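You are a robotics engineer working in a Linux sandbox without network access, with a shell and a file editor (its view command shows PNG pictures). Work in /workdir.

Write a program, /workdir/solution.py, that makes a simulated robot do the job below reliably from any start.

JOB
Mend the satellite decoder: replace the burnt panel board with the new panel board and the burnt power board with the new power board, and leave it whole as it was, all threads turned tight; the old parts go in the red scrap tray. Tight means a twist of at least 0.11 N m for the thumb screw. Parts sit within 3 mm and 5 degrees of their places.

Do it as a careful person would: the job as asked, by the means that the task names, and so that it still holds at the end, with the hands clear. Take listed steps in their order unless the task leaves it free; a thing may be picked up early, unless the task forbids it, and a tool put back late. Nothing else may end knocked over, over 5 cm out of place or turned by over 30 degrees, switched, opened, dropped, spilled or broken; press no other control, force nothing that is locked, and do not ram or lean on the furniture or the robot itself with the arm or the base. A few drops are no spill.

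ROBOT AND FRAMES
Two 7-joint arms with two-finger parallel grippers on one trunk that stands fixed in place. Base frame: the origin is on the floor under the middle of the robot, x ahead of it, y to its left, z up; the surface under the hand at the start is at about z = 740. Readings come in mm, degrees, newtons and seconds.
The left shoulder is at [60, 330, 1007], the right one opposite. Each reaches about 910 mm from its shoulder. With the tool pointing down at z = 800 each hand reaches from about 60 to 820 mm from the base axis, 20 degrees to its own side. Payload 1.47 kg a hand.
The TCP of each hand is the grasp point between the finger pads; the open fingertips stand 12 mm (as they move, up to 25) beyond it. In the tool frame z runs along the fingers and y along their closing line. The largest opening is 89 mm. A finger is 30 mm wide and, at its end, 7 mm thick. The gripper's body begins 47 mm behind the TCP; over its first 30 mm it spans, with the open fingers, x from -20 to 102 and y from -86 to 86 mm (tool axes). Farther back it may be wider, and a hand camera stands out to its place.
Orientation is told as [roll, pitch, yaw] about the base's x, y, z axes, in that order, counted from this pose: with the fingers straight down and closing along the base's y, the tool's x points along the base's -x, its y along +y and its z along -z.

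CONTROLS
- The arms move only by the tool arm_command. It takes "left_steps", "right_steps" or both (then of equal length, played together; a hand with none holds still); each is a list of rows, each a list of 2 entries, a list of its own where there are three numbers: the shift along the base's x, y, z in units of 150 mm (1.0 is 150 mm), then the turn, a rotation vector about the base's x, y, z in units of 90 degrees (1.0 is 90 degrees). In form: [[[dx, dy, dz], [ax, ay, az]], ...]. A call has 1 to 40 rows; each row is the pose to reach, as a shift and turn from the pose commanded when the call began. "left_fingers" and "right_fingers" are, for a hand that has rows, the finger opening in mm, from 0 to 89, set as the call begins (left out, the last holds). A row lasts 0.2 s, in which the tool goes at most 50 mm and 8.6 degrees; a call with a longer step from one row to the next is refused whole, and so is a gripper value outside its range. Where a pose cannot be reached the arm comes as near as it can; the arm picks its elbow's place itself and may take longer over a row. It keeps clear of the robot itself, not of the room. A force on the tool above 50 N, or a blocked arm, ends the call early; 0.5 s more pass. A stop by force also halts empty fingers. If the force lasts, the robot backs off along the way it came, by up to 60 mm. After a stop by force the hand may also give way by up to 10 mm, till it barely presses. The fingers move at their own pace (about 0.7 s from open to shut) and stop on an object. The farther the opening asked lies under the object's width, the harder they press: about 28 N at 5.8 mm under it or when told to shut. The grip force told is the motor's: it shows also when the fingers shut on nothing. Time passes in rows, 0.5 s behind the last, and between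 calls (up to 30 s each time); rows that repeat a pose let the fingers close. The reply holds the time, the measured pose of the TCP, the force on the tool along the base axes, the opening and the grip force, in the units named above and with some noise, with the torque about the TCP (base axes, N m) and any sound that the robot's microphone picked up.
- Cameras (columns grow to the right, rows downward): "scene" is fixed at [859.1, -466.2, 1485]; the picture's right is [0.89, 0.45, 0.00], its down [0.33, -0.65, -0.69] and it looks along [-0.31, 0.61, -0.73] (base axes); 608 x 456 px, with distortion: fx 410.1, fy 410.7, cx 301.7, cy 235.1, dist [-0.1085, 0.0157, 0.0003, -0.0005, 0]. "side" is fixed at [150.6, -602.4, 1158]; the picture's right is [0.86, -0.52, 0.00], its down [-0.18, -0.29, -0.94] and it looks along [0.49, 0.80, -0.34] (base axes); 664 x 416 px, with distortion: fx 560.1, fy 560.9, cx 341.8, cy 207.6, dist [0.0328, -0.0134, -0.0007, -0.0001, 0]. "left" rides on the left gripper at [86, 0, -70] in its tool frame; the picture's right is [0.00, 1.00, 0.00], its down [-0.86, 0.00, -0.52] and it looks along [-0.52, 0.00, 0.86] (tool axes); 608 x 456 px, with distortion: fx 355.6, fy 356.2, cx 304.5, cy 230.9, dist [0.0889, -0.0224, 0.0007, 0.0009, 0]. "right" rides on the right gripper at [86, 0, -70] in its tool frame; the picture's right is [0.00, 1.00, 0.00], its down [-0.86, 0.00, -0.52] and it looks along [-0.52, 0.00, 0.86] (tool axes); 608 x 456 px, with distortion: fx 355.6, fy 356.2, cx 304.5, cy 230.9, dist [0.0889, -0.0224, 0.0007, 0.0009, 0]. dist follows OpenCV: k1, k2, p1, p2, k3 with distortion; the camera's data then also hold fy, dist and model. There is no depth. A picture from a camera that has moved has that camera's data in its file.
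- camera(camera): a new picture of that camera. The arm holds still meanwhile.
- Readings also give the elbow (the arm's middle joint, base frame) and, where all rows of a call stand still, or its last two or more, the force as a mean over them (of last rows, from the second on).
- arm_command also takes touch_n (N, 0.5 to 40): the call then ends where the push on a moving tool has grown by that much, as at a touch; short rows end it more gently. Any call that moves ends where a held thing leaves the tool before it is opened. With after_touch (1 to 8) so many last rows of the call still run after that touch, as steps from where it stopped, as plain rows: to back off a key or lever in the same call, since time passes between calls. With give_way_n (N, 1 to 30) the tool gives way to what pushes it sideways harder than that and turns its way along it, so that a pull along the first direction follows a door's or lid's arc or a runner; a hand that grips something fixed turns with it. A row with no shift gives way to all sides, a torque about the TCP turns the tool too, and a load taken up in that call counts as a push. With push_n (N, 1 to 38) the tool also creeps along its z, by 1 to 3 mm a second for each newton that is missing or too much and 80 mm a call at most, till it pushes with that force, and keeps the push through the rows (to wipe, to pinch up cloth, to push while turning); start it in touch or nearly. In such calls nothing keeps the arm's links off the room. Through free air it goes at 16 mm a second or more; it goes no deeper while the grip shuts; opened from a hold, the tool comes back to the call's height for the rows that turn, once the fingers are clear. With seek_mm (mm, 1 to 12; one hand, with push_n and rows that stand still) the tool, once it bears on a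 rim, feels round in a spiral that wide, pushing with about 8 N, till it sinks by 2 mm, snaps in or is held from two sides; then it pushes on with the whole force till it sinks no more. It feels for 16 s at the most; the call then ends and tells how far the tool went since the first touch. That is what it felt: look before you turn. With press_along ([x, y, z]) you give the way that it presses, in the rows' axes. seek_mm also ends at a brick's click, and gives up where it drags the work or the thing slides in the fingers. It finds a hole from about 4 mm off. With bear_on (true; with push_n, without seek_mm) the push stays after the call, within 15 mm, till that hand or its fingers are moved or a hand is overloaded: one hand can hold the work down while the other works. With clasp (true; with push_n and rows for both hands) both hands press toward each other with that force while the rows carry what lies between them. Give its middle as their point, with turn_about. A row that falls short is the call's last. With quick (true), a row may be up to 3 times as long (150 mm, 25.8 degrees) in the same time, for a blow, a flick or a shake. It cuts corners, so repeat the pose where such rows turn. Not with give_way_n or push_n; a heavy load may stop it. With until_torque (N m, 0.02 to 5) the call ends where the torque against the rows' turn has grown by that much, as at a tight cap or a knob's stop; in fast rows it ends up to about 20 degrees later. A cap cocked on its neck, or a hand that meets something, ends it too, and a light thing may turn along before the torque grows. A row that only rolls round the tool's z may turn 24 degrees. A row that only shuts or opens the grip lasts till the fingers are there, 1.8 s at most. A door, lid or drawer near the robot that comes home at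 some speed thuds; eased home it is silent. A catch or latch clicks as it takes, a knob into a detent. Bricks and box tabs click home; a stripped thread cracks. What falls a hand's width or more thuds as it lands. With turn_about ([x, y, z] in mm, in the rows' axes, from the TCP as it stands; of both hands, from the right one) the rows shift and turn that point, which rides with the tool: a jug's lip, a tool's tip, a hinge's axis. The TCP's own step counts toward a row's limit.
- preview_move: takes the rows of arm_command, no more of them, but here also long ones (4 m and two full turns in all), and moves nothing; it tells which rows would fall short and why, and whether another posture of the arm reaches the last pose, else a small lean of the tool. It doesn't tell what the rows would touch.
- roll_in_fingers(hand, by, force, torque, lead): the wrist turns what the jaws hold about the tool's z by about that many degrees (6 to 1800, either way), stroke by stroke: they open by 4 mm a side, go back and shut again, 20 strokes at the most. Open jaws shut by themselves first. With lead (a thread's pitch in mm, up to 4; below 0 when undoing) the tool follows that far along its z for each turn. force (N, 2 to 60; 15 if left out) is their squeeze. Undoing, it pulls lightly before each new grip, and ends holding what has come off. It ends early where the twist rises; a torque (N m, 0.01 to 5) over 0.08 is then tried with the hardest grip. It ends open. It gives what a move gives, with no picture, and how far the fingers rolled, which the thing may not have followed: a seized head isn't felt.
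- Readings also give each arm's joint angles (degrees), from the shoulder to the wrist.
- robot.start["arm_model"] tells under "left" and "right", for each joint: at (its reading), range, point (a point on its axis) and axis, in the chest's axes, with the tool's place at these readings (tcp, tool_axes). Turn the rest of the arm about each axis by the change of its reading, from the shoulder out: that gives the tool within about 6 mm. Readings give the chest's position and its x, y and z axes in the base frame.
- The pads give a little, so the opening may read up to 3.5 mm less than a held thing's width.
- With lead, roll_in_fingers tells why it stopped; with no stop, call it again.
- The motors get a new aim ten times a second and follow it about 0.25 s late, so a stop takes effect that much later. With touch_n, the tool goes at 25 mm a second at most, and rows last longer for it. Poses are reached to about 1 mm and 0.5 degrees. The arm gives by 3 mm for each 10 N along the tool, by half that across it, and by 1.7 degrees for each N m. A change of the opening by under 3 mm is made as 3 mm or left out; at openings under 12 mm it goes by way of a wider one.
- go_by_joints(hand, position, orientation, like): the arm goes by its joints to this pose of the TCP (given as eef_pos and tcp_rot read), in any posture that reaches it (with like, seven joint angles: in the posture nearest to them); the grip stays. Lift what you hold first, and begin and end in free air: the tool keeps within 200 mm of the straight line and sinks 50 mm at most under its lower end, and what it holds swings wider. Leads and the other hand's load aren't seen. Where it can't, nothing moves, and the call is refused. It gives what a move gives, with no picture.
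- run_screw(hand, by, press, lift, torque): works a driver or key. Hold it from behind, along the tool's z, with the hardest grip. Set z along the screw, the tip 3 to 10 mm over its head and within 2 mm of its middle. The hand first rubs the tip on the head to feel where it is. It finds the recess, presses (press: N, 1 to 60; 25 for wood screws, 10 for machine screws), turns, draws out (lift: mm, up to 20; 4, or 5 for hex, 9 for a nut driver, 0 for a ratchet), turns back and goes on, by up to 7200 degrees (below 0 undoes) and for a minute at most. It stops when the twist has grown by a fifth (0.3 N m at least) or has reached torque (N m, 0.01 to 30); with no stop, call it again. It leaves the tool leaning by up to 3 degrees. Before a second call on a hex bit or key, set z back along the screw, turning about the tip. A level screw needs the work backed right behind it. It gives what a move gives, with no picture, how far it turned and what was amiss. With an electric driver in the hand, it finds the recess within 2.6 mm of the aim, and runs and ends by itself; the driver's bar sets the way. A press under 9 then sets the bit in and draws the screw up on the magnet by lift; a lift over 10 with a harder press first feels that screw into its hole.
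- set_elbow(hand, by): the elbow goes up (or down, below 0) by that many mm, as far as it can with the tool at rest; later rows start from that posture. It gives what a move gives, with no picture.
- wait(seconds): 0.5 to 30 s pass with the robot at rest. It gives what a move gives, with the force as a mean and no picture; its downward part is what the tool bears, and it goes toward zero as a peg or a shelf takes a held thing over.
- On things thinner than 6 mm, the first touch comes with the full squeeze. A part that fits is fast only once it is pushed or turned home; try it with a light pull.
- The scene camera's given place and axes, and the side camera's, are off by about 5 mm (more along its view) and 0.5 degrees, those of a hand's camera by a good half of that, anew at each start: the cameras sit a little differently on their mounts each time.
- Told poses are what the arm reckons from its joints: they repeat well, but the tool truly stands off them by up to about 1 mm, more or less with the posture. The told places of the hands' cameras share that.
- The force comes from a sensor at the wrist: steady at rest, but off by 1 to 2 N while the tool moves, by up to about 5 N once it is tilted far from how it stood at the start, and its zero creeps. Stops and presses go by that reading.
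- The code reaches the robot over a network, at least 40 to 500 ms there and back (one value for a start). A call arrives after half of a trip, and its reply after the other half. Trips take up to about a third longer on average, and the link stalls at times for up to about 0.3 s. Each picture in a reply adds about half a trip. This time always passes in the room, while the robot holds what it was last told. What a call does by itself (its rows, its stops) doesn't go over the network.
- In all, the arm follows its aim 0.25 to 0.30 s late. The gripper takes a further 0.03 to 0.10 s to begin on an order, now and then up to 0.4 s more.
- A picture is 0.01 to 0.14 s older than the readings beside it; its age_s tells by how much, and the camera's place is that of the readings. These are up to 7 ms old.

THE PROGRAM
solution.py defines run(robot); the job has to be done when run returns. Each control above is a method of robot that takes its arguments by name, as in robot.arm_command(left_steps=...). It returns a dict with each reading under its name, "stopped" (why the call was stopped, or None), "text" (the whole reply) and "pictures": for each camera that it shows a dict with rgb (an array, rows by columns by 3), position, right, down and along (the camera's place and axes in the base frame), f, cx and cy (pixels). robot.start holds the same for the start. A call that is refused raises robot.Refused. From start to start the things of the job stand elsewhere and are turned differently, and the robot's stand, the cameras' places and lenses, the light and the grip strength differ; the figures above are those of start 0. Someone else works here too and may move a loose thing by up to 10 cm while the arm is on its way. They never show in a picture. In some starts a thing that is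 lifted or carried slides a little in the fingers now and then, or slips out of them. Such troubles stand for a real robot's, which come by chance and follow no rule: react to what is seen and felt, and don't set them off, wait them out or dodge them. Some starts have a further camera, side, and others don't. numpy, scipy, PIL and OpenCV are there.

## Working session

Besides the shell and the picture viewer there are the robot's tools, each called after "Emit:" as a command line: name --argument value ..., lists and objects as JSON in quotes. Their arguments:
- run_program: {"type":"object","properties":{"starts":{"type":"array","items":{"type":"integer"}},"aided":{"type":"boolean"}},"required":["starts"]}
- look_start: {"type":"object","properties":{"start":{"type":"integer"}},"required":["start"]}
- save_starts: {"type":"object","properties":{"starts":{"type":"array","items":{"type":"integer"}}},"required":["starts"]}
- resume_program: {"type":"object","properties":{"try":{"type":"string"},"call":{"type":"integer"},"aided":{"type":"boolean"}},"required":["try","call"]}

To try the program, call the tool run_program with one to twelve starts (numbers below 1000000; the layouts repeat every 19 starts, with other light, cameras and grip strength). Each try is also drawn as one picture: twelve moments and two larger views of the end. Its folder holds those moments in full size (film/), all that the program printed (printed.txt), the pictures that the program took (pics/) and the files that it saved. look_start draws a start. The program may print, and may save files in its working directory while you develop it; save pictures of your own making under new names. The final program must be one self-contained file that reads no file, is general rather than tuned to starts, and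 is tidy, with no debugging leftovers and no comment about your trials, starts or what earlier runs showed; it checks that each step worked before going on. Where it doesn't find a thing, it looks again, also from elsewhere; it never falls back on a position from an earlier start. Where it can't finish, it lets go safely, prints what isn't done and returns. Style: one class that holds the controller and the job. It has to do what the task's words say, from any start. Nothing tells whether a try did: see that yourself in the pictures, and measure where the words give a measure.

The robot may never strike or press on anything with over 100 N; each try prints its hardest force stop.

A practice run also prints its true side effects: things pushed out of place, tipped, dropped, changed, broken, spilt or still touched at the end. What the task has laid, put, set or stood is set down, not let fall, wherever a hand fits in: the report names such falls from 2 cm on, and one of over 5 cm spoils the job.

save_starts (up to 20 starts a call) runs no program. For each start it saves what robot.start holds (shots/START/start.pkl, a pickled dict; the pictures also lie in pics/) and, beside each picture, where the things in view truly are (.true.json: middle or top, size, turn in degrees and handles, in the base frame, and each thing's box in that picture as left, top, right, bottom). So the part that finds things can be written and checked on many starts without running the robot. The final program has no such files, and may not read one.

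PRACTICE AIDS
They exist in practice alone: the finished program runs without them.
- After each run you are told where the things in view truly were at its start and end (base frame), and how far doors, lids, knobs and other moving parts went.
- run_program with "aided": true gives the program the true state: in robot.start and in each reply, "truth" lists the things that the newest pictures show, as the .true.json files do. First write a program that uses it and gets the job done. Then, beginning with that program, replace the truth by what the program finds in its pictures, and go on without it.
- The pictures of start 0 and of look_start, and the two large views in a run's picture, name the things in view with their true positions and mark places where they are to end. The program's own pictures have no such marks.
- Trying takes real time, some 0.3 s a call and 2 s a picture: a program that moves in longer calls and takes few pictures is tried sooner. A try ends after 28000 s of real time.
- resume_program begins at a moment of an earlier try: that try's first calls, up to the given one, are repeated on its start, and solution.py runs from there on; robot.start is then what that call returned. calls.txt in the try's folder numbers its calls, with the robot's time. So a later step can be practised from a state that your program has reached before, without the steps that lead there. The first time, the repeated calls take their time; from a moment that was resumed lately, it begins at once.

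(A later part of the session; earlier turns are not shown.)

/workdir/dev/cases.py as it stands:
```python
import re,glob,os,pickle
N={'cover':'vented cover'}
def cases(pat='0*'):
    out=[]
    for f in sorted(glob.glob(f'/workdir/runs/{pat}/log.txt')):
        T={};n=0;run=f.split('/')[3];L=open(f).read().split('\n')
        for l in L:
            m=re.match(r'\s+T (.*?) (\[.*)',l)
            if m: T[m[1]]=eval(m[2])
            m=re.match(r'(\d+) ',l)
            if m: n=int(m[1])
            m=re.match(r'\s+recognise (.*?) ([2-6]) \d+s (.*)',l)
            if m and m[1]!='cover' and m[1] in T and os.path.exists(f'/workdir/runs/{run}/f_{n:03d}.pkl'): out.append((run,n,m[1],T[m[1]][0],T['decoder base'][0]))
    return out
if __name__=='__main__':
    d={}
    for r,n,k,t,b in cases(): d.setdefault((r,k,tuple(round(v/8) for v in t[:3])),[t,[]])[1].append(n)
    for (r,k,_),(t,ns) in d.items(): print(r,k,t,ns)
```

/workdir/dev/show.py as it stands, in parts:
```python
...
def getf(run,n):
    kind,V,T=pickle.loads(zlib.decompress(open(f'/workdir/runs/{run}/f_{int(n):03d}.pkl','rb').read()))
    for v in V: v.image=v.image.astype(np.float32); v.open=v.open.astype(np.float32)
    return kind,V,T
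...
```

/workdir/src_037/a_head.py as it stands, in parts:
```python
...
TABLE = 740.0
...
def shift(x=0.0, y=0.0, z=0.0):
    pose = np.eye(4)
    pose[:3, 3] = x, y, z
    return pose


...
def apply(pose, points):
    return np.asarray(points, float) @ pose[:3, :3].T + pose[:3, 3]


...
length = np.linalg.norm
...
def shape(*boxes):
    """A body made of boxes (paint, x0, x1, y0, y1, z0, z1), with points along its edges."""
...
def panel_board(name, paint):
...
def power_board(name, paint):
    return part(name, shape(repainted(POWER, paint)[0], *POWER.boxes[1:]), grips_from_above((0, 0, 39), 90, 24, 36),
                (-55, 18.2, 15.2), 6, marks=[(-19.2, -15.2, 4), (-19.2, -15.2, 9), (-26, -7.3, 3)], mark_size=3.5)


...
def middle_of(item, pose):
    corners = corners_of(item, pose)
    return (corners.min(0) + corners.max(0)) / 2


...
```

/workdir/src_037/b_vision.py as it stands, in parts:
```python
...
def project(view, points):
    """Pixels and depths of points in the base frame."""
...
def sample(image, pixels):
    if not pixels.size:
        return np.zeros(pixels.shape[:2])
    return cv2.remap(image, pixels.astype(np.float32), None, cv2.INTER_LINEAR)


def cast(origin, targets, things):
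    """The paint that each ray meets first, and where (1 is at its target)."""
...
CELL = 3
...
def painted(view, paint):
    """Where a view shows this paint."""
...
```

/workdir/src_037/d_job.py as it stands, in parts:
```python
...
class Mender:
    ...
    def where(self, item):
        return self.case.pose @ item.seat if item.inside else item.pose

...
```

```bash
cd /workdir/dev && cat wrap.py zoom.py show.py; cat ed.py; ls ../runs | tail -30
```

```text
# ======================= development wrapper =======================
import pickle, time, sys, base64, zlib, traceback
np.set_printoptions(precision=1, suppress=True, linewidth=200)
LOG = open("log.txt", "w")
def log(*a): print(*a, file=LOG, flush=True)
def desc(P): return f"{P[:3,3]} yaw {yaw_of(P):.1f} tilt {turn_of(turn(z=-yaw_of(P))@P)[:2]}"
def stack():
    f = sys._getframe(2); n = []
    while f and f.f_code.co_name != 'attempt':
        if f.f_code.co_name not in ('command', 'follow'): n.append(f.f_code.co_name)
        f = f.f_back
    return '>'.join(n[::-1][-3:])
class Spy:
    def __init__(s, r): s.r = r; s.start = r.start; s.Refused = r.Refused; s.n = FIRST; s.truth = {}
    mender = None; busy = False
    def drop(s, a):
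        h = 'left' if 'left_steps' in a else 'right'; rows = a[h + '_steps']; item = s.mender.held.get(h); f = sys._getframe(); names = []
        while f: names.append(f.f_code.co_name); f = f.f_back
        if s.busy or item is None or len(rows) < 7 or 'clear_hands' in names or not {'carry', 'slide_cover'} & set(names): return False
        key = next((k for k in DROPS if k.replace('_', ' ') in item.name and DROPS[k] > 0), None)
        if key is None or RNG.random() > (0.15 if 'hand_over' in names else 0.45 if key == 'cover' else 0.7): return False
        DROPS[key] -= 1; k = int(RNG.integers(1, len(rows))); s.busy = True
        if 'seat' in names and key != 'cover': k = max(k, int(RNG.integers(1, len(rows))))
        s.arm_command(**{h + '_steps': rows[:k]}); z = [[[0, 0, 0], [0, 0, 0]]]
        s.arm_command(**{h + '_steps': z * 3, h + '_fingers': item.grip.width + 10})
        s.arm_command(**{h + '_steps': [[[0, 0, 0.2], [0, 0, 0]]] * 2})
        s.dropped = s.arm_command(**{h + '_steps': z, h + '_fingers': item.grip.shut}); s.busy = False
        log('DROP', s.n, item.name, k, len(rows)); return True
    def __getattr__(s, name):
        def call(**a):
            if name == 'arm_command' and s.drop(a): return s.dropped
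            try: o = getattr(s.r, name)(**a)
            except s.Refused as e: s.n += 1; log(s.n, stack(), 'REFUSED', e); raise
            s.n += 1
            if name == 'camera': log(s.n, 'pic', a['camera'])
            else:
                h = a.get('hand') or ('left' if 'left_steps' in a else 'right')
                extra = [l for l in o['text'].split('\n') if not l.startswith(('left_', 'right_', 'chest', 'clock', 'left joints', 'right joints', 'stopped', 'stops so'))]
                st = (o['stopped'] or '').replace('the force on the tool changed by as much as was asked', 'TOUCH')
                log(s.n, f"t{o['clock']:.0f}", stack(), h[0], *o[h+'_eef_pos'], '|', *np.round(o[h+'_tcp_rot']).astype(int), 'F', *o[h+'_wrist_force'], 'Tz', o[h+'_wrist_torque'][2], 'w', o[h+'_grip_width'], round(o[h+'_grasp_force']), 'q', round(o[h+'_joint angles'][2]), round(o[h+'_joint angles'][6]), 'TOUCH' if 'TOUCH' in st else st[:200], *extra)
            t = o.get('truth') or []
            seen = {}
            for x in (t['things'] if isinstance(t, dict) else t):
                if x.get('centre'): seen.setdefault(x['name'], []).append((*x['centre'], x.get('yaw'), x.get('tilt')))
            for k, v in seen.items():
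                if not set(v) <= s.truth.get(k, set()): log('      T', k, v); s.truth[k] = set(v)
            return o
        return call
def keep(kind, views, things):
    vs = [SimpleNamespace(**{**vars(v), 'image': np.clip(v.image, 0, 255).astype(np.uint8), 'open': v.open > .5}) for v in views]
    open(f'f_{SPY.n:03d}.pkl', 'wb').write(zlib.compress(pickle.dumps((kind, vs, things)), 1))
_fit, _recognise = fit, recognise
def fit(views, things, *a):
    before = [t.pose.copy() for t in things]; eyes = [v.eye.copy() for v in views]
    m = _fit(views, things, *a); who = sys._getframe(1).f_code.co_name
    if who != 'recognise':
        for t, b in zip(things, before):
            t.before = b
            if t.slack is not FIXED: d = inverse(b) @ t.pose; log('   fit', who, f'{t.score:.2f}', desc(t.pose), 'moved', d[:3, 3], turn_of(d))
        for v, e in zip(views, eyes): v.before = e
        if who == 'calibrate': log('   mount', m[:3, 3], turn_of(m) * 10)
        if who == 'measure': log('   rel', desc(inverse(things[1].pose) @ things[0].pose))
        keep(who, views, things)
    return m
def recognise(views, item, poses, *a):
    t0 = time.process_time(); t = _recognise(views, item, poses, *a); view = views[0]; t.starts = poses; t.scenery = a[0]
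    log('   recognise', item.name, len(views), f'{time.process_time()-t0:.0f}s', t and (f'{t.score:.2f} {speckle(view, item, t.pose):.2f} ' + desc(t.pose)))
    keep(item.name, views, [t] if t else []); return t
class Stop(Exception): pass
class Dev(Mender):
    first = troubles = 0
    def steps(s): return super().steps()[s.first:LAST]
    def attempt(s, name, *a):
        names = [x[0] for x in Mender.steps(s)]
        if name in names[:-1]:
            st = {k: v for k, v in vars(s).items() if k != 'robot'}; st['first'] = names.index(name); st['troubles'] = 0
            open(f'state_{SPY.n}.pkl', 'wb').write(zlib.compress(pickle.dumps(st), 1))
        log('=====', name, SPY.n)
        def action(*b):
            try: a[0](*b)
            except Exception as e: log('!!!!!', SPY.n, repr(e)); raise
        try: action(*a[1:]); ok = True
        except (RuntimeError, s.robot.Refused): ok = False
        s.troubles += not ok
        if s.troubles > TROUBLES: raise Stop
        return ok
def run(robot):
    global SPY
    SPY = Spy(robot)
    if STATE:
        m = Dev.__new__(Dev); vars(m).update(pickle.loads(zlib.decompress(base64.b64decode(STATE)))); m.robot = SPY
        fresh = Mender.__new__(Mender); arm_of_ = globals()['arm_of']; globals()['arm_of'] = lambda *a: None; Mender.__init__(fresh, SPY)
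        for k, v in vars(fresh).items(): vars(m).setdefault(k, v)
        for old, new in zip(m.parts, fresh.parts):
            for k, v in vars(new).items():
                if k not in vars(old) or k not in ("pose", "view", "inside", "grip", "in_hand") and not (k == 'shape' and old is m.case): setattr(old, k, v)
    else: m = Dev(SPY)
    SPY.mender = m; globals()['RNG'] = np.random.default_rng(int(abs(sum(robot.start['right_joint angles']) * 10 + sum(robot.start['left_eef_pos']) * 70)) + SEED)
    try: m.mend()
    except Stop: print('stopped')
    except Exception: log(traceback.format_exc()); print(traceback.format_exc()[-120:])
    print('clock', m.reading['clock'], 'calls', SPY.n)
from show import *
def zoom(v,T,t=0,size=(600,450),marks=True):
    px=project(v,apply(T[t].pose,T[t].shape.corners.reshape(-1,3)))[0]; px=np.clip(px,0,(607,455)); c=(px.min(0)+px.max(0))/2; e=px.max(0)-px.min(0)+30
    k=int(np.clip(min(size[0]/e[0],size[1]/e[1]),1,8))
    im=draw(v,T if marks else [],k); im=cv2.copyMakeBorder(im,size[1],size[1],size[0],size[0],cv2.BORDER_CONSTANT)
    x,y=(c*k+np.array(size)/2).astype(int); return im[y:y+size[1],x:x+size[0]]
if __name__=='__main__':
    ims=[];L=[]
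    for a in sys.argv[1:]:
        if 'start' in a: run=a; continue
        n,*vs=a.split(':'); kind,V,T=getf(run,n)
        for i,v in enumerate(V):
            if vs and str(i) not in vs[0]: continue
            ims.append(zoom(v,T,marks=not(vs and 'n' in vs[0]))); L.append(f'{run} {a} {kind} '+' '.join(f'{t.score:.2f}' for t in T))
    sheet(ims,3 if len(ims)!=4 and len(ims)>2 else 2,'a',L)
from vt import *
import zlib
def getf(run,n):
    kind,V,T=pickle.loads(zlib.decompress(open(f'/workdir/runs/{run}/f_{int(n):03d}.pkl','rb').read()))
    for v in V: v.image=v.image.astype(np.float32); v.open=v.open.astype(np.float32)
    return kind,V,T
if __name__=='__main__':
    ims=[];L=[]
    for a in sys.argv[1:]:
        if 'start' in a: run=a; continue
        kind,V,T=getf(run,a)
        for v in V: ims.append(draw(v,T)); L.append(f'{run} {a} {kind} '+' '.join(f'{t.score:.2f}' for t in T))
    sheet(ims,3 if len(ims)!=4 and len(ims)>2 else 2,'a',L)
def sub(f,a,b):
    f='/workdir/src/'+{'a':'a_head','b':'b_vision','c':'c_arm','d':'d_job'}[f]+'.py' if len(f)==1 else f
    s=open(f).read(); assert s.count(a)==1,(f,s.count(a),a); open(f,'w').write(s.replace(a,b))
def between(f,a,b,new):
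    f='/workdir/src/'+{'a':'a_head','b':'b_vision','c':'c_arm','d':'d_job'}[f]+'.py' if len(f)==1 else f
    s=open(f).read(); assert s.count(a)==1,(s.count(a),a); i=s.index(a); j=s.index(b,i+1); open(f,'w').write(s[:i]+new+s[j:])
033_start44
033_start45
033_start46
034_start36
034_start37
034_start38
034_start40
034_start42
034_start43
034_start47
034_start48
034_start49
034_start50
034_start51
034_start52
035_start42
036_start42
037_start42
037_start53
037_start54
037_start55
037_start56
037_start57
037_start58
037_start59
037_start60
037_start61
037_start62
037_start63
038_start64
```

```bash
cd /workdir/dev && cat > t27.py <<'E'
from t9 import *
ims=[]
for run,n,i in (('037_start42',138,1),('037_start42',138,0),('031_start9',318,0)):
    k,V,T=getf(run,n); v=V[i]
    red, green, blue = np.moveaxis(cv2.GaussianBlur(v.image, (0, 0), 1) + 2, 2, 0)
    warm, cool, light = np.log(red / green), np.log(blue / green), green / np.percentile(green, 80)
    im=np.clip(v.image[...,::-1]*1.3,0,255).astype(np.uint8)
    # hue-like: warm against cool
    h=np.clip((cv2.GaussianBlur(warm+0.42*cool,(0,0),1.5))*900+128,0,255).astype(np.uint8)
    ims.append(np.vstack([im,cv2.applyColorMap(h,cv2.COLORMAP_JET)]))
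cv2.imwrite('/workdir/v/a.png',np.hstack(ims))
E
python t27.py
```

```text
(no output)
```

View /workdir/v/a.png

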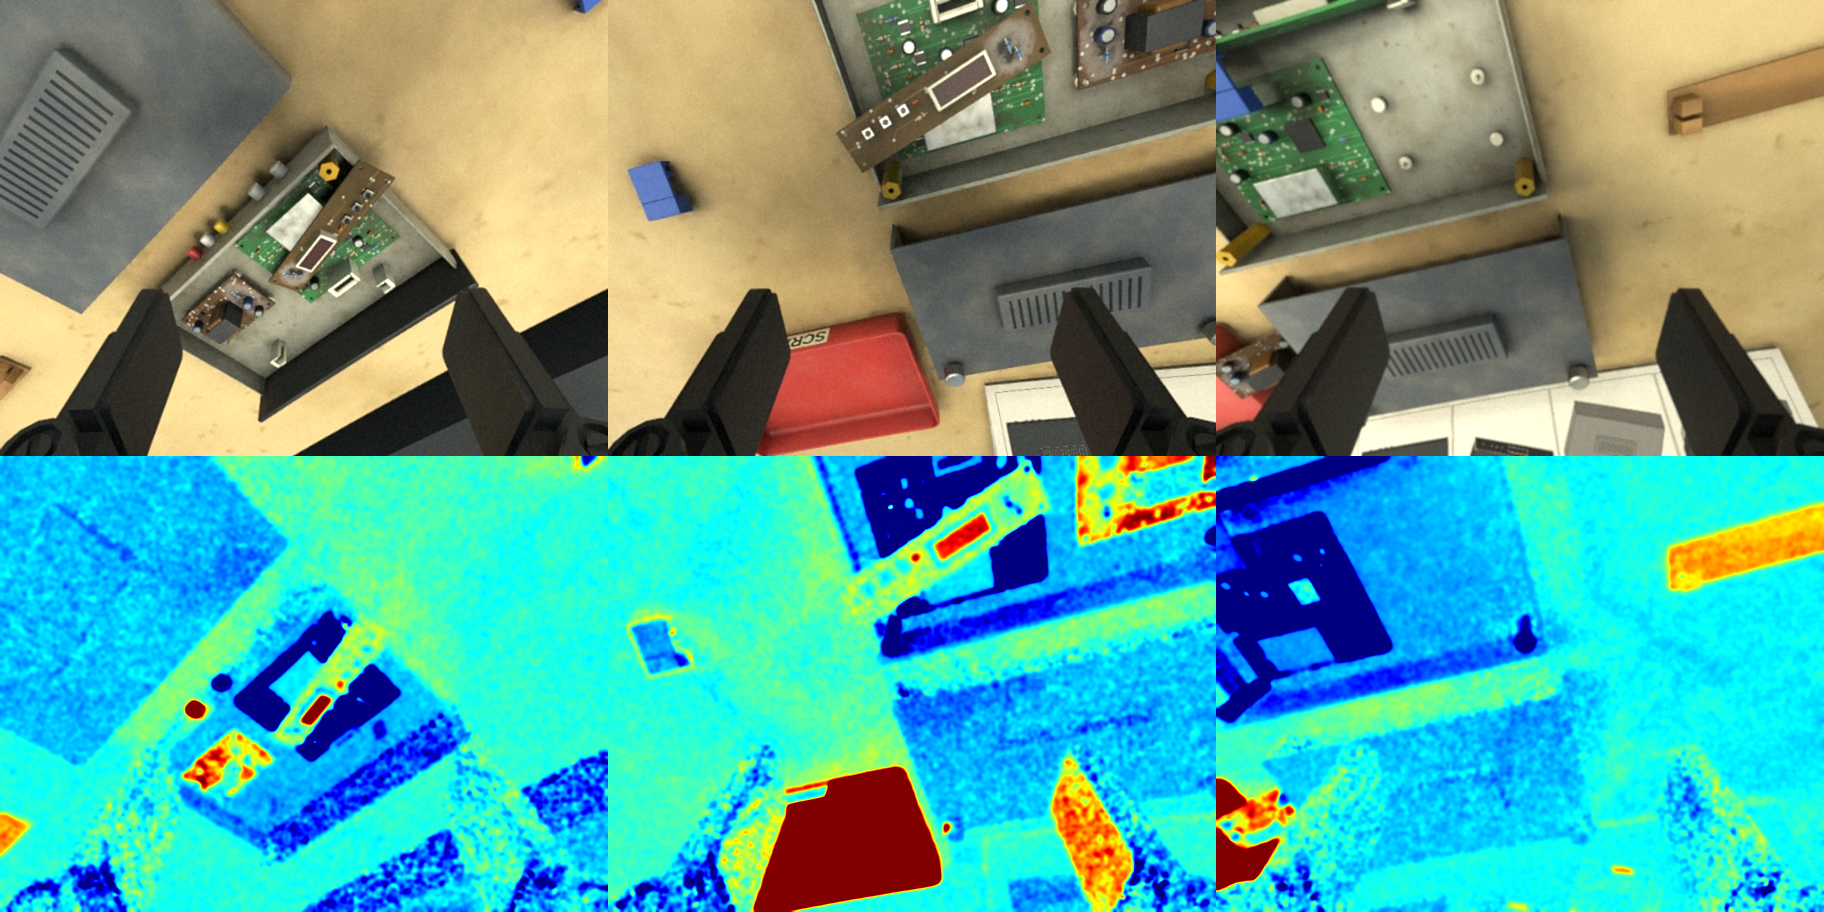

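```bash
cd /workdir/dev && cat vt.py | head -40; cat > t28.py <<'E'
from t9 import *
from cases import cases
def painted2(view,paint):
    if paint!='brown': return painted(view,paint)
    red, green, blue = np.moveaxis(cv2.GaussianBlur(view.image, (0, 0), 1) + 2, 2, 0)
    warm, cool, light = np.log(red / green), np.log(blue / green), green / np.percentile(green, 80)
    return ((np.abs(warm-.25)<.2)&(warm-cool>.15)&(light<.62)).astype(np.float32)
def strewn(views,item,near,scenery,count=5):
    origin=np.array([near[0]-120,near[1]-120,TABLE-9])
    grid=np.mgrid[:80,:80,:34].transpose(1,2,3,0)*CELL+origin
    points=grid.reshape(-1,3); votes=0; seen=0
    for view in views:
        pixels=project(view,points)[0].reshape(80,-1,2)
        visible=sample(view.open,pixels).ravel()*(cast(view.eye[:3,3],points,scenery)[1]>0.985)*(points[:,2]>TABLE-4)
        m=cv2.morphologyEx(painted2(view,item.paint),cv2.MORPH_CLOSE,np.ones((9,9)))
        votes=votes+visible*(2*sample(m,pixels).ravel()-1); seen=seen+visible
    vol=((votes-0.5)/(seen+1)).reshape(grid.shape[:3])
    vol=ndimage.gaussian_filter(vol,0.7)
    plate=item.rests[0]@shift(*-(item.shape.low[0]+item.shape.high[0])/2)
    half=np.abs(apply(plate,item.shape.high[0]))[:2]
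    pts=np.array(list(product(*[np.r_[-h-6,np.linspace(3-h,h-3,int(h/4)),h+6] for h in half],[0])))
    inner=(np.abs(pts[:,:2])<half).all(1); w=np.where(inner,1/inner.sum(),-0.6/(~inner).sum())
    def rot(s): return Rotation.from_euler('xyz',s[:,3:],degrees=True).as_matrix()
    def score(s):
        P=np.einsum('nij,pj->inp',rot(s),pts)+(s[:,:3]-origin).T[:,:,None]
        return ndimage.map_coordinates(vol,P/CELL,order=1,cval=-0.5)@w
    rng=np.random.default_rng(0)
    s=np.c_[points[rng.choice(np.argsort(vol.ravel())[-6000:],20000)],rng.normal(0,(30,15,500),(20000,3))]
    f=score(s); 
    s=s[np.argsort(-f)[:500]]; f=score(s)
    for k in np.linspace(1.5,0.2,80):
        t=s+k*rng.normal(0,(3,3,3,8,4,3),s.shape); g=score(t); s[g>f]=t[g>f]; f=np.maximum(f,g)
    out=[]
    for i in np.argsort(-f):
        P=shift(*s[i,:3]); P[:3,:3]=rot(s[i:i+1])[0]
        if all(length(P[:3,3]-Q[:3,3])>20 for _,Q in out): out.append((f[i],P))
        if len(out)==count: break
    return [(a,P@plate) for a,P in out]
ITEM={'new panel board':panel_board('','green'),'burnt panel board':panel_board('','brown'),'new power board':power_board('','yellow'),'burnt power board':power_board('','brown')}
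if __name__=='__main__':
    for r,n,k,t,b in cases():
        if len(sys.argv)>1 and not any(a in f'{r}:{n}' for a in sys.argv[1:]): continue
        _,V,T=getf(r,n); it=ITEM[k]
        if not hasattr(T[0],'scenery'): print(r,n,'no scenery'); continue
        t0=time.time(); out=strewn(V,it,T[0].starts[0][:3,3],T[0].scenery)
        print(r,n,k,t,f'old {T[0].score:.2f} {length(middle_of(it,T[0].pose)-t[:3]):.0f} aim {length(T[0].starts[0][:2,3]-t[:2]):.0f}',' | '.join(f'{a:.2f} d{length(middle_of(it,P)-t[:3]):.0f}' for a,P in out),f'{time.time()-t0:.1f}s')
E
python t28.py
```

```text
import sys,pickle,glob,time
exec(open('/workdir/src/a_head.py').read()+open('/workdir/src/b_vision.py').read()+open('/workdir/src/c_arm.py').read())
from u import load,sheet
np.set_printoptions(precision=2,suppress=True,linewidth=170)
MOUNT=np.eye(4); MOUNT[:3,3]=86.3,0,-70; a=np.radians(31.1); MOUNT[:3,:3]=np.c_[[0,1,0],[-np.cos(a),0,-np.sin(a)],[-np.sin(a),0,np.cos(a)]]
MR=shift(-0.77,1.02,2.73)@turn(-0.16,0.03,-0.07)
def gains_of(rgbs):
    px=np.concatenate([cv2.blur(r,(5,5))[::6,::6].reshape(-1,3) for r in rgbs]).astype(float)+1
    ok=(px[:,0]>1.15*px[:,2])&(px[:,0]<1.6*px[:,1])&(px[:,0]>.95*px[:,1])&(px.max(1)<250); px=px[ok]; px=px[px[:,1]>=np.median(px[:,1])]
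    g=np.array(PAINTS['table'][0])/np.median(px/px[:,1:2],0); return g/g[1]
def mk(p,opening,corr=np.eye(4),gains=None,slack=FIXED):
    v=view_of(p,gains_of([p['rgb']]) if gains is None else gains,corr,opening); v.slack=slack; v.tool=v.eye@inverse(corr)@inverse(CAMERA); return v
def thing(s,pose,slack=(20,20,2,.3,.3,10)): return model(s,pose,slack,pose)
def draw(v,things,k=1,reach=1):
    im=(255*(np.clip(v.image[:,:,::-1],0,255)/255)**.75*(.6+.4*v.open[...,None])).astype(np.uint8); im=cv2.resize(im,None,fx=k,fy=k,interpolation=cv2.INTER_CUBIC)
    for t in things:
        e=outline(v,t,things)
        if not len(e.points): continue
        g,_,f,_=edge_gaps(v,t.pose,e,reach); px=project(v,apply(t.pose,e.points))[0]
        for q,gg,ff in zip(px,g,f): cv2.circle(im,tuple(np.round((q+.5)*k-.5).astype(int).tolist()),1,(0,0,255) if not ff else (0,255,0) if abs(gg)<.5 else (0,255,255) if abs(gg)<1.2 else (255,0,255),-1)
    return im
def desc(P): return f"{P[:3,3]} yaw {yaw_of(P):.2f} tilt {turn_of(turn(z=-yaw_of(P))@P)[:2]}"
def edge_report(views,t,things):
    R={}
    for i,v in enumerate(views):
        e=outline(v,t,things)
        if not len(e.points): continue
        g,s,f,_=edge_gaps(v,t.pose,e,1.5); s=s@t.pose[:3,:3]
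        for p,w,gg,ss,ff,fine in zip(e.points,e.ways,g,s,f,e.fine):
            if not ff or fine: continue
            ax=np.abs(w).argmax(); key=tuple('*' if j==ax else round(float(p[j]),1) for j in range(3))
            R.setdefault(key,{}).setdefault(i,[]).append((gg,ss))
    for key,d in R.items():
        out=[];A=[];b=[]
        for i,l in d.items():
            if len(l)<4: continue
            ss=np.mean([x[1] for x in l],0); ss[key.index('*')]=0; gg=np.median([x[0] for x in l]); j=1 if key[0]=='*' else 0; n=length(ss)*np.sign(ss[j])
            out.append(f'{i}:{gg/n:+.2f}'); A.append(ss/n); b.append(gg/n)
        if out: A=np.array(A); print(key,np.linalg.solve(A.T@A+np.diag([.02,.02,.15]),A.T@np.array(b)),' '.join(out))
029_start1 190 new panel board (400.0, -22.0, 765.0, -91.0, 4) old 0.98 48 aim 2 0.51 d51 | 0.50 d72 | 0.46 d49 | 0.42 d80 | 0.35 d79 3.5s
029_start1 206 new panel board (400.0, -22.0, 765.0, -91.0, 3) old 0.79 47 aim 43 0.47 d44 | 0.47 d72 | 0.41 d50 | 0.40 d85 | 0.38 d84 3.2s
029_start1 217 new panel board (400.0, -22.0, 765.0, -91.0, 3) old 0.72 48 aim 43 0.47 d71 | 0.47 d43 | 0.44 d61 | 0.41 d58 | 0.40 d85 3.2s
029_start1 233 new panel board (400.0, -22.0, 765.0, -91.0, 3) old 0.70 48 aim 43 0.51 d6 | 0.47 d44 | 0.46 d71 | 0.44 d62 | 0.41 d58 3.2s
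029_start1 244 new panel board (400.0, -22.0, 765.0, -91.0, 3) old 0.72 47 aim 43 0.52 d7 | 0.49 d72 | 0.47 d51 | 0.41 d83 | 0.40 d57 3.1s
029_start1 260 new panel board (400.0, -22.0, 765.0, -91.0, 3) old 0.69 48 aim 43 0.47 d73 | 0.47 d44 | 0.42 d61 | 0.41 d58 | 0.40 d84 3.3s
029_start1 271 new panel board (400.0, -22.0, 765.0, -91.0, 3) old 0.70 48 aim 43 0.48 d73 | 0.47 d43 | 0.45 d62 | 0.41 d60 | 0.41 d85 3.2s
029_start3 170 new panel board (346.0, -62.0, 758.0, -92.0, 90) old 1.00 2 aim 11 0.97 d2 | 0.72 d20 | 0.67 d20 | 0.60 d47 | 0.48 d24 3.2s
029_start3 186 new panel board (344.0, -62.0, 758.0, -92.0, 90) old 1.00 2 aim 3 0.98 d1 | 0.66 d23 | 0.63 d27 | 0.60 d46 | 0.47 d79 3.1s
029_start3 202 new panel board (341.0, -63.0, 758.0, -91.0, 89) old 1.00 2 aim 3 0.96 d3 | 0.69 d23 | 0.67 d20 | 0.61 d45 | 0.59 d24 3.2s
029_start3 218 new panel board (338.0, -63.0, 758.0, -90.0, 89) old 1.00 2 aim 3 0.96 d3 | 0.67 d21 | 0.65 d23 | 0.61 d46 | 0.43 d82 3.1s
029_start3 234 new panel board (335.0, -64.0, 758.0, -89.0, 89) old 1.00 2 aim 4 0.91 d4 | 0.68 d21 | 0.62 d21 | 0.62 d22 | 0.61 d46 3.0s
029_start3 250 new panel board (332.0, -64.0, 758.0, -89.0, 89) old 1.00 2 aim 4 0.90 d1 | 0.66 d21 | 0.61 d46 | 0.58 d26 | 0.52 d24 3.2s
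029_start3 266 new panel board (330.0, -64.0, 758.0, -89.0, 89) old 1.00 2 aim 3 0.89 d1 | 0.63 d20 | 0.62 d20 | 0.60 d50 | 0.58 d24 3.2s
029_start33 169 new panel board (416.0, 148.0, 744.0, 16.0, 90) old 0.99 1 aim 50 1.01 d2 | 0.76 d21 | 0.71 d22 | 0.63 d22 | 0.54 d42 3.1s
029_start34 189 new panel board (393.0, -11.0, 757.0, -89.0, 93) old 0.97 2 aim 11 0.89 d1 | 0.76 d23 | 0.69 d22 | 0.64 d51 | 0.63 d21 3.0s
029_start34 205 new panel board (394.0, -11.0, 757.0, -89.0, 93) old 0.98 2 aim 2 0.90 d3 | 0.76 d23 | 0.70 d21 | 0.65 d50 | 0.64 d21 3.2s
029_start34 221 new panel board (394.0, -11.0, 757.0, -89.0, 93) old 0.98 2 aim 2 0.87 d1 | 0.76 d23 | 0.67 d24 | 0.63 d49 | 0.61 d20 3.3s
029_start34 237 new panel board (395.0, -11.0, 757.0, -89.0, 93) old 0.97 2 aim 2 0.87 d2 | 0.77 d22 | 0.67 d23 | 0.65 d50 | 0.58 d25 4.3s
029_start34 253 new panel board (395.0, -11.0, 757.0, -89.0, 93) old 0.99 2 aim 1 0.87 d3 | 0.77 d22 | 0.68 d23 | 0.63 d50 | 0.59 d23 4.1s
029_start34 269 new panel board (395.0, -11.0, 757.0, -90.0, 93) old 0.97 2 aim 2 0.87 d2 | 0.77 d23 | 0.67 d26 | 0.64 d50 | 0.59 d23 4.3s
029_start34 285 new panel board (395.0, -11.0, 757.0, -90.0, 93) old 0.97 2 aim 2 0.87 d1 | 0.79 d20 | 0.66 d22 | 0.64 d50 | 0.60 d23 4.3s
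029_start4 173 new panel board (421.0, 69.0, 755.0, -113.0, 87) old 1.00 2 aim 27 1.00 d1 | 0.74 d21 | 0.71 d22 | 0.68 d23 | 0.54 d60 4.3s
029_start5 189 new panel board (417.0, 58.0, 766.0, -79.0, 68) old 1.00 3 aim 13 1.00 d2 | 0.74 d22 | 0.68 d19 | 0.58 d46 | 0.50 d41 4.2s
029_start5 239 new panel board (409.0, 103.0, 759.0, -85.0, 89) old 1.00 3 aim 17 1.02 d2 | 0.75 d22 | 0.74 d22 3.6s
029_start5 255 new panel board (409.0, 103.0, 759.0, -85.0, 89) old 1.00 3 aim 1 1.02 d2 | 0.73 d23 | 0.73 d20 | 0.52 d43 | 0.48 d23 3.2s
030_start34 189 new panel board (393.0, -11.0, 757.0, -89.0, 93) old 0.98 2 aim 11 0.90 d0 | 0.77 d22 | 0.69 d22 | 0.63 d51 | 0.61 d24 3.1s
030_start34 209 new panel board (409.0, -8.0, 751.0, -107.0, 90) old 0.99 3 aim 15 0.90 d2 | 0.66 d21 | 0.65 d21 | 0.62 d43 | 0.60 d34 3.2s
031_start11 223 burnt power board (479.0, 57.0, 768.0, -93.0, 15) old 0.71 4 aim 4 0.70 d64 | 0.65 d67 | 0.65 d76 | 0.64 d57 | 0.58 d98 3.1s
031_start11 263 new power board (467.0, 162.0, 752.0, -91.0, 0) old 0.89 1 aim 36 0.70 d2 | 0.51 d9 | 0.41 d21 | 0.30 d24 | 0.25 d19 3.1s
031_start33 238 burnt power board (501.0, 9.0, 767.0, -90.0, 25) old 0.77 4 aim 13 0.69 d40 | 0.68 d52 | 0.66 d68 | 0.60 d47 | 0.60 d19 3.1s
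031_start33 260 burnt power board (490.0, 17.0, 769.0, -88.0, 18) old 0.79 5 aim 11 0.66 d51 | 0.66 d87 | 0.66 d68 | 0.63 d55 | 0.59 d105 3.1s
031_start34 347 new power board (445.0, 22.0, 762.0, -70.0, 123) old 0.55 5 aim 62 0.61 d11 3.1s
031_start34 361 new power board (445.0, 22.0, 762.0, -70.0, 123) old 0.50 23 aim 7 0.86 d9 3.1s
031_start34 377 new power board (445.0, 22.0, 762.0, -70.0, 123) old 0.76 12 aim 4 0.84 d10 3.0s
031_start34 386 new power board (445.0, 22.0, 762.0, -70.0, 123) old 0.76 11 aim 7 0.86 d10 3.5s
031_start34 395 new power board (445.0, 22.0, 762.0, -70.0, 123) old 0.76 12 aim 7 0.86 d10 | 0.54 d4 4.1s
031_start34 404 new power board (445.0, 22.0, 762.0, -70.0, 123) old 0.74 12 aim 7 0.86 d8 4.4s
031_start34 413 new power board (445.0, 22.0, 762.0, -70.0, 123) old 0.73 12 aim 7 0.85 d9 4.4s
031_start8 456 burnt power board (587.0, -134.0, 780.0, -90.0, 0) old 0.54 106 aim 94 0.68 d43 | 0.62 d28 | 0.62 d65 | 0.61 d38 | 0.59 d30 4.2s
031_start9 318 burnt power board (623.0, -179.0, 766.0, -90.0, 26) old 0.69 280 aim 280 0.71 d251 | 0.62 d238 | 0.56 d258 | 0.54 d293 | 0.53 d275 4.1s
031_start9 329 burnt power board (623.0, -179.0, 766.0, -90.0, 26) old 0.64 281 aim 280 0.69 d247 | 0.60 d243 | 0.59 d293 | 0.59 d268 | 0.55 d226 4.2s
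031_start9 367 burnt power board (623.0, -179.0, 766.0, -90.0, 26) old 0.66 144 aim 280 0.71 d250 | 0.63 d231 | 0.59 d248 | 0.58 d293 | 0.57 d270 4.0s
031_start9 373 burnt power board (623.0, -179.0, 766.0, -90.0, 26) old 0.65 5 aim 143 0.60 d34 | 0.57 d115 | 0.55 d115 | 0.53 d40 | 0.47 d133 3.8s
031_start9 384 burnt power board (623.0, -179.0, 766.0, -90.0, 26) old 0.63 279 aim 280 0.70 d250 | 0.63 d247 | 0.60 d228 | 0.59 d271 | 0.58 d277 3.3s
031_start9 422 burnt power board (623.0, -179.0, 766.0, -90.0, 26) old 0.61 165 aim 280 0.71 d251 | 0.64 d235 | 0.61 d294 | 0.56 d246 | 0.52 d276 3.2s
031_start9 433 burnt power board (623.0, -179.0, 766.0, -90.0, 26) old 0.67 280 aim 280 0.70 d248 | 0.62 d230 | 0.57 d249 | 0.57 d270 3.1s
031_start9 444 burnt power board (623.0, -179.0, 766.0, -90.0, 26) old 0.52 279 aim 280 0.69 d251 | 0.62 d239 | 0.59 d293 | 0.57 d272 | 0.54 d225 3.1s
031_start9 519 burnt power board (623.0, -179.0, 766.0, -90.0, 26) old 0.74 265 aim 280 0.70 d250 | 0.63 d229 | 0.60 d247 | 0.59 d282 | 0.59 d271 3.2s
037_start42 138 burnt panel board (456.0, -39.0, 766.0, -75.0, 83) old 0.91 76 aim 54 0.77 d5 | 0.68 d22 | 0.54 d32 | 0.53 d70 | 0.53 d75 3.3s
037_start42 144 burnt panel board (456.0, -39.0, 766.0, -75.0, 83) old 0.83 93 aim 72 0.80 d5 | 0.65 d22 | 0.52 d22 | 0.48 d42 | 0.43 d185 3.1s
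037_start42 162 burnt panel board (456.0, -39.0, 766.0, -75.0, 83) old 0.74 90 aim 103 0.69 d5 | 0.51 d22 | 0.51 d23 | 0.49 d188 | 0.47 d207 4.1s
037_start42 168 burnt panel board (456.0, -39.0, 766.0, -75.0, 83) old 0.93 103 aim 87 0.88 d7 | 0.69 d22 | 0.62 d206 | 0.59 d196 | 0.58 d21 3.8s
037_start42 186 burnt panel board (455.0, -39.0, 766.0, -74.0, 83) old 0.90 100 aim 99 0.85 d6 | 0.62 d20 | 0.60 d25 | 0.47 d44 | 0.46 d211 3.6s
037_start42 204 burnt panel board (455.0, -39.0, 766.0, -74.0, 83) old 0.84 101 aim 89 0.86 d6 | 0.65 d23 | 0.58 d24 | 0.48 d42 | 0.43 d46 4.0s
037_start42 222 burnt panel board (456.0, -38.0, 766.0, -75.0, 83) old 0.79 69 aim 100 0.87 d6 | 0.67 d23 | 0.62 d20 | 0.50 d40 | 0.49 d206 4.0s
037_start42 228 burnt panel board (456.0, -38.0, 766.0, -75.0, 83) old 0.98 86 aim 68 0.78 d7 | 0.66 d22 | 0.60 d21 | 0.58 d77 | 0.57 d76 4.2s
037_start42 234 burnt panel board (456.0, -38.0, 766.0, -75.0, 83) old 0.86 114 aim 84 0.78 d6 | 0.62 d21 | 0.53 d22 | 0.48 d19 | 0.43 d198 3.1s
037_start42 247 burnt panel board (456.0, -38.0, 766.0, -75.0, 83) old 0.86 104 aim 111 0.79 d5 | 0.60 d22 | 0.57 d22 | 0.57 d227 | 0.52 d217 3.1s
037_start42 265 burnt panel board (456.0, -38.0, 766.0, -75.0, 83) old 0.81 122 aim 104 0.79 d6 | 0.59 d22 | 0.57 d22 | 0.52 d197 | 0.49 d18 3.1s
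037_start53 237 new power board (468.0, 32.0, 766.0, -90.0, 0) old 0.99 1 aim 1 0.71 d4 | 0.40 d10 | 0.39 d24 | 0.33 d16 2.9s
037_start63 231 new power board (434.0, 72.0, 752.0, -13.0, 0) old 0.90 1 aim 12 0.66 d1 | 0.53 d19 | 0.40 d8 | 0.32 d24 | 0.29 d27 3.1s
```

```bash
cd /workdir/dev && cat > t27.py <<'E'
from t9 import *
ims=[]
def mask(v):
    red, green, blue = np.moveaxis(cv2.GaussianBlur(v.image, (0, 0), 1) + 2, 2, 0)
    warm, cool, light = np.log(red / green), np.log(blue / green), green / np.percentile(green, 80)
    m=(np.abs(warm-.25)<.2)&(warm-cool>.15)&(light<.62)&(cool>-.6)
    dots=blue>1.25*cv2.morphologyEx(blue,cv2.MORPH_OPEN,np.ones((7,7)))+8
    return m,dots
for run,n,i in (('037_start42',138,1),('031_start8',456,0),('031_start11',223,0),('031_start33',238,1)):
    k,V,T=getf(run,n); v=V[i]
    im=np.clip(v.image[...,::-1]*1.3,0,255).astype(np.uint8)
    m,d=mask(v)
    ims.append(cv2.resize(np.vstack([im,np.dstack([m*255,m*120,d*255]).astype(np.uint8)]),None,fx=.8,fy=.8,interpolation=cv2.INTER_AREA))
cv2.imwrite('/workdir/v/a.png',np.hstack(ims))
E
python t27.py
```

```text
(no output)
```

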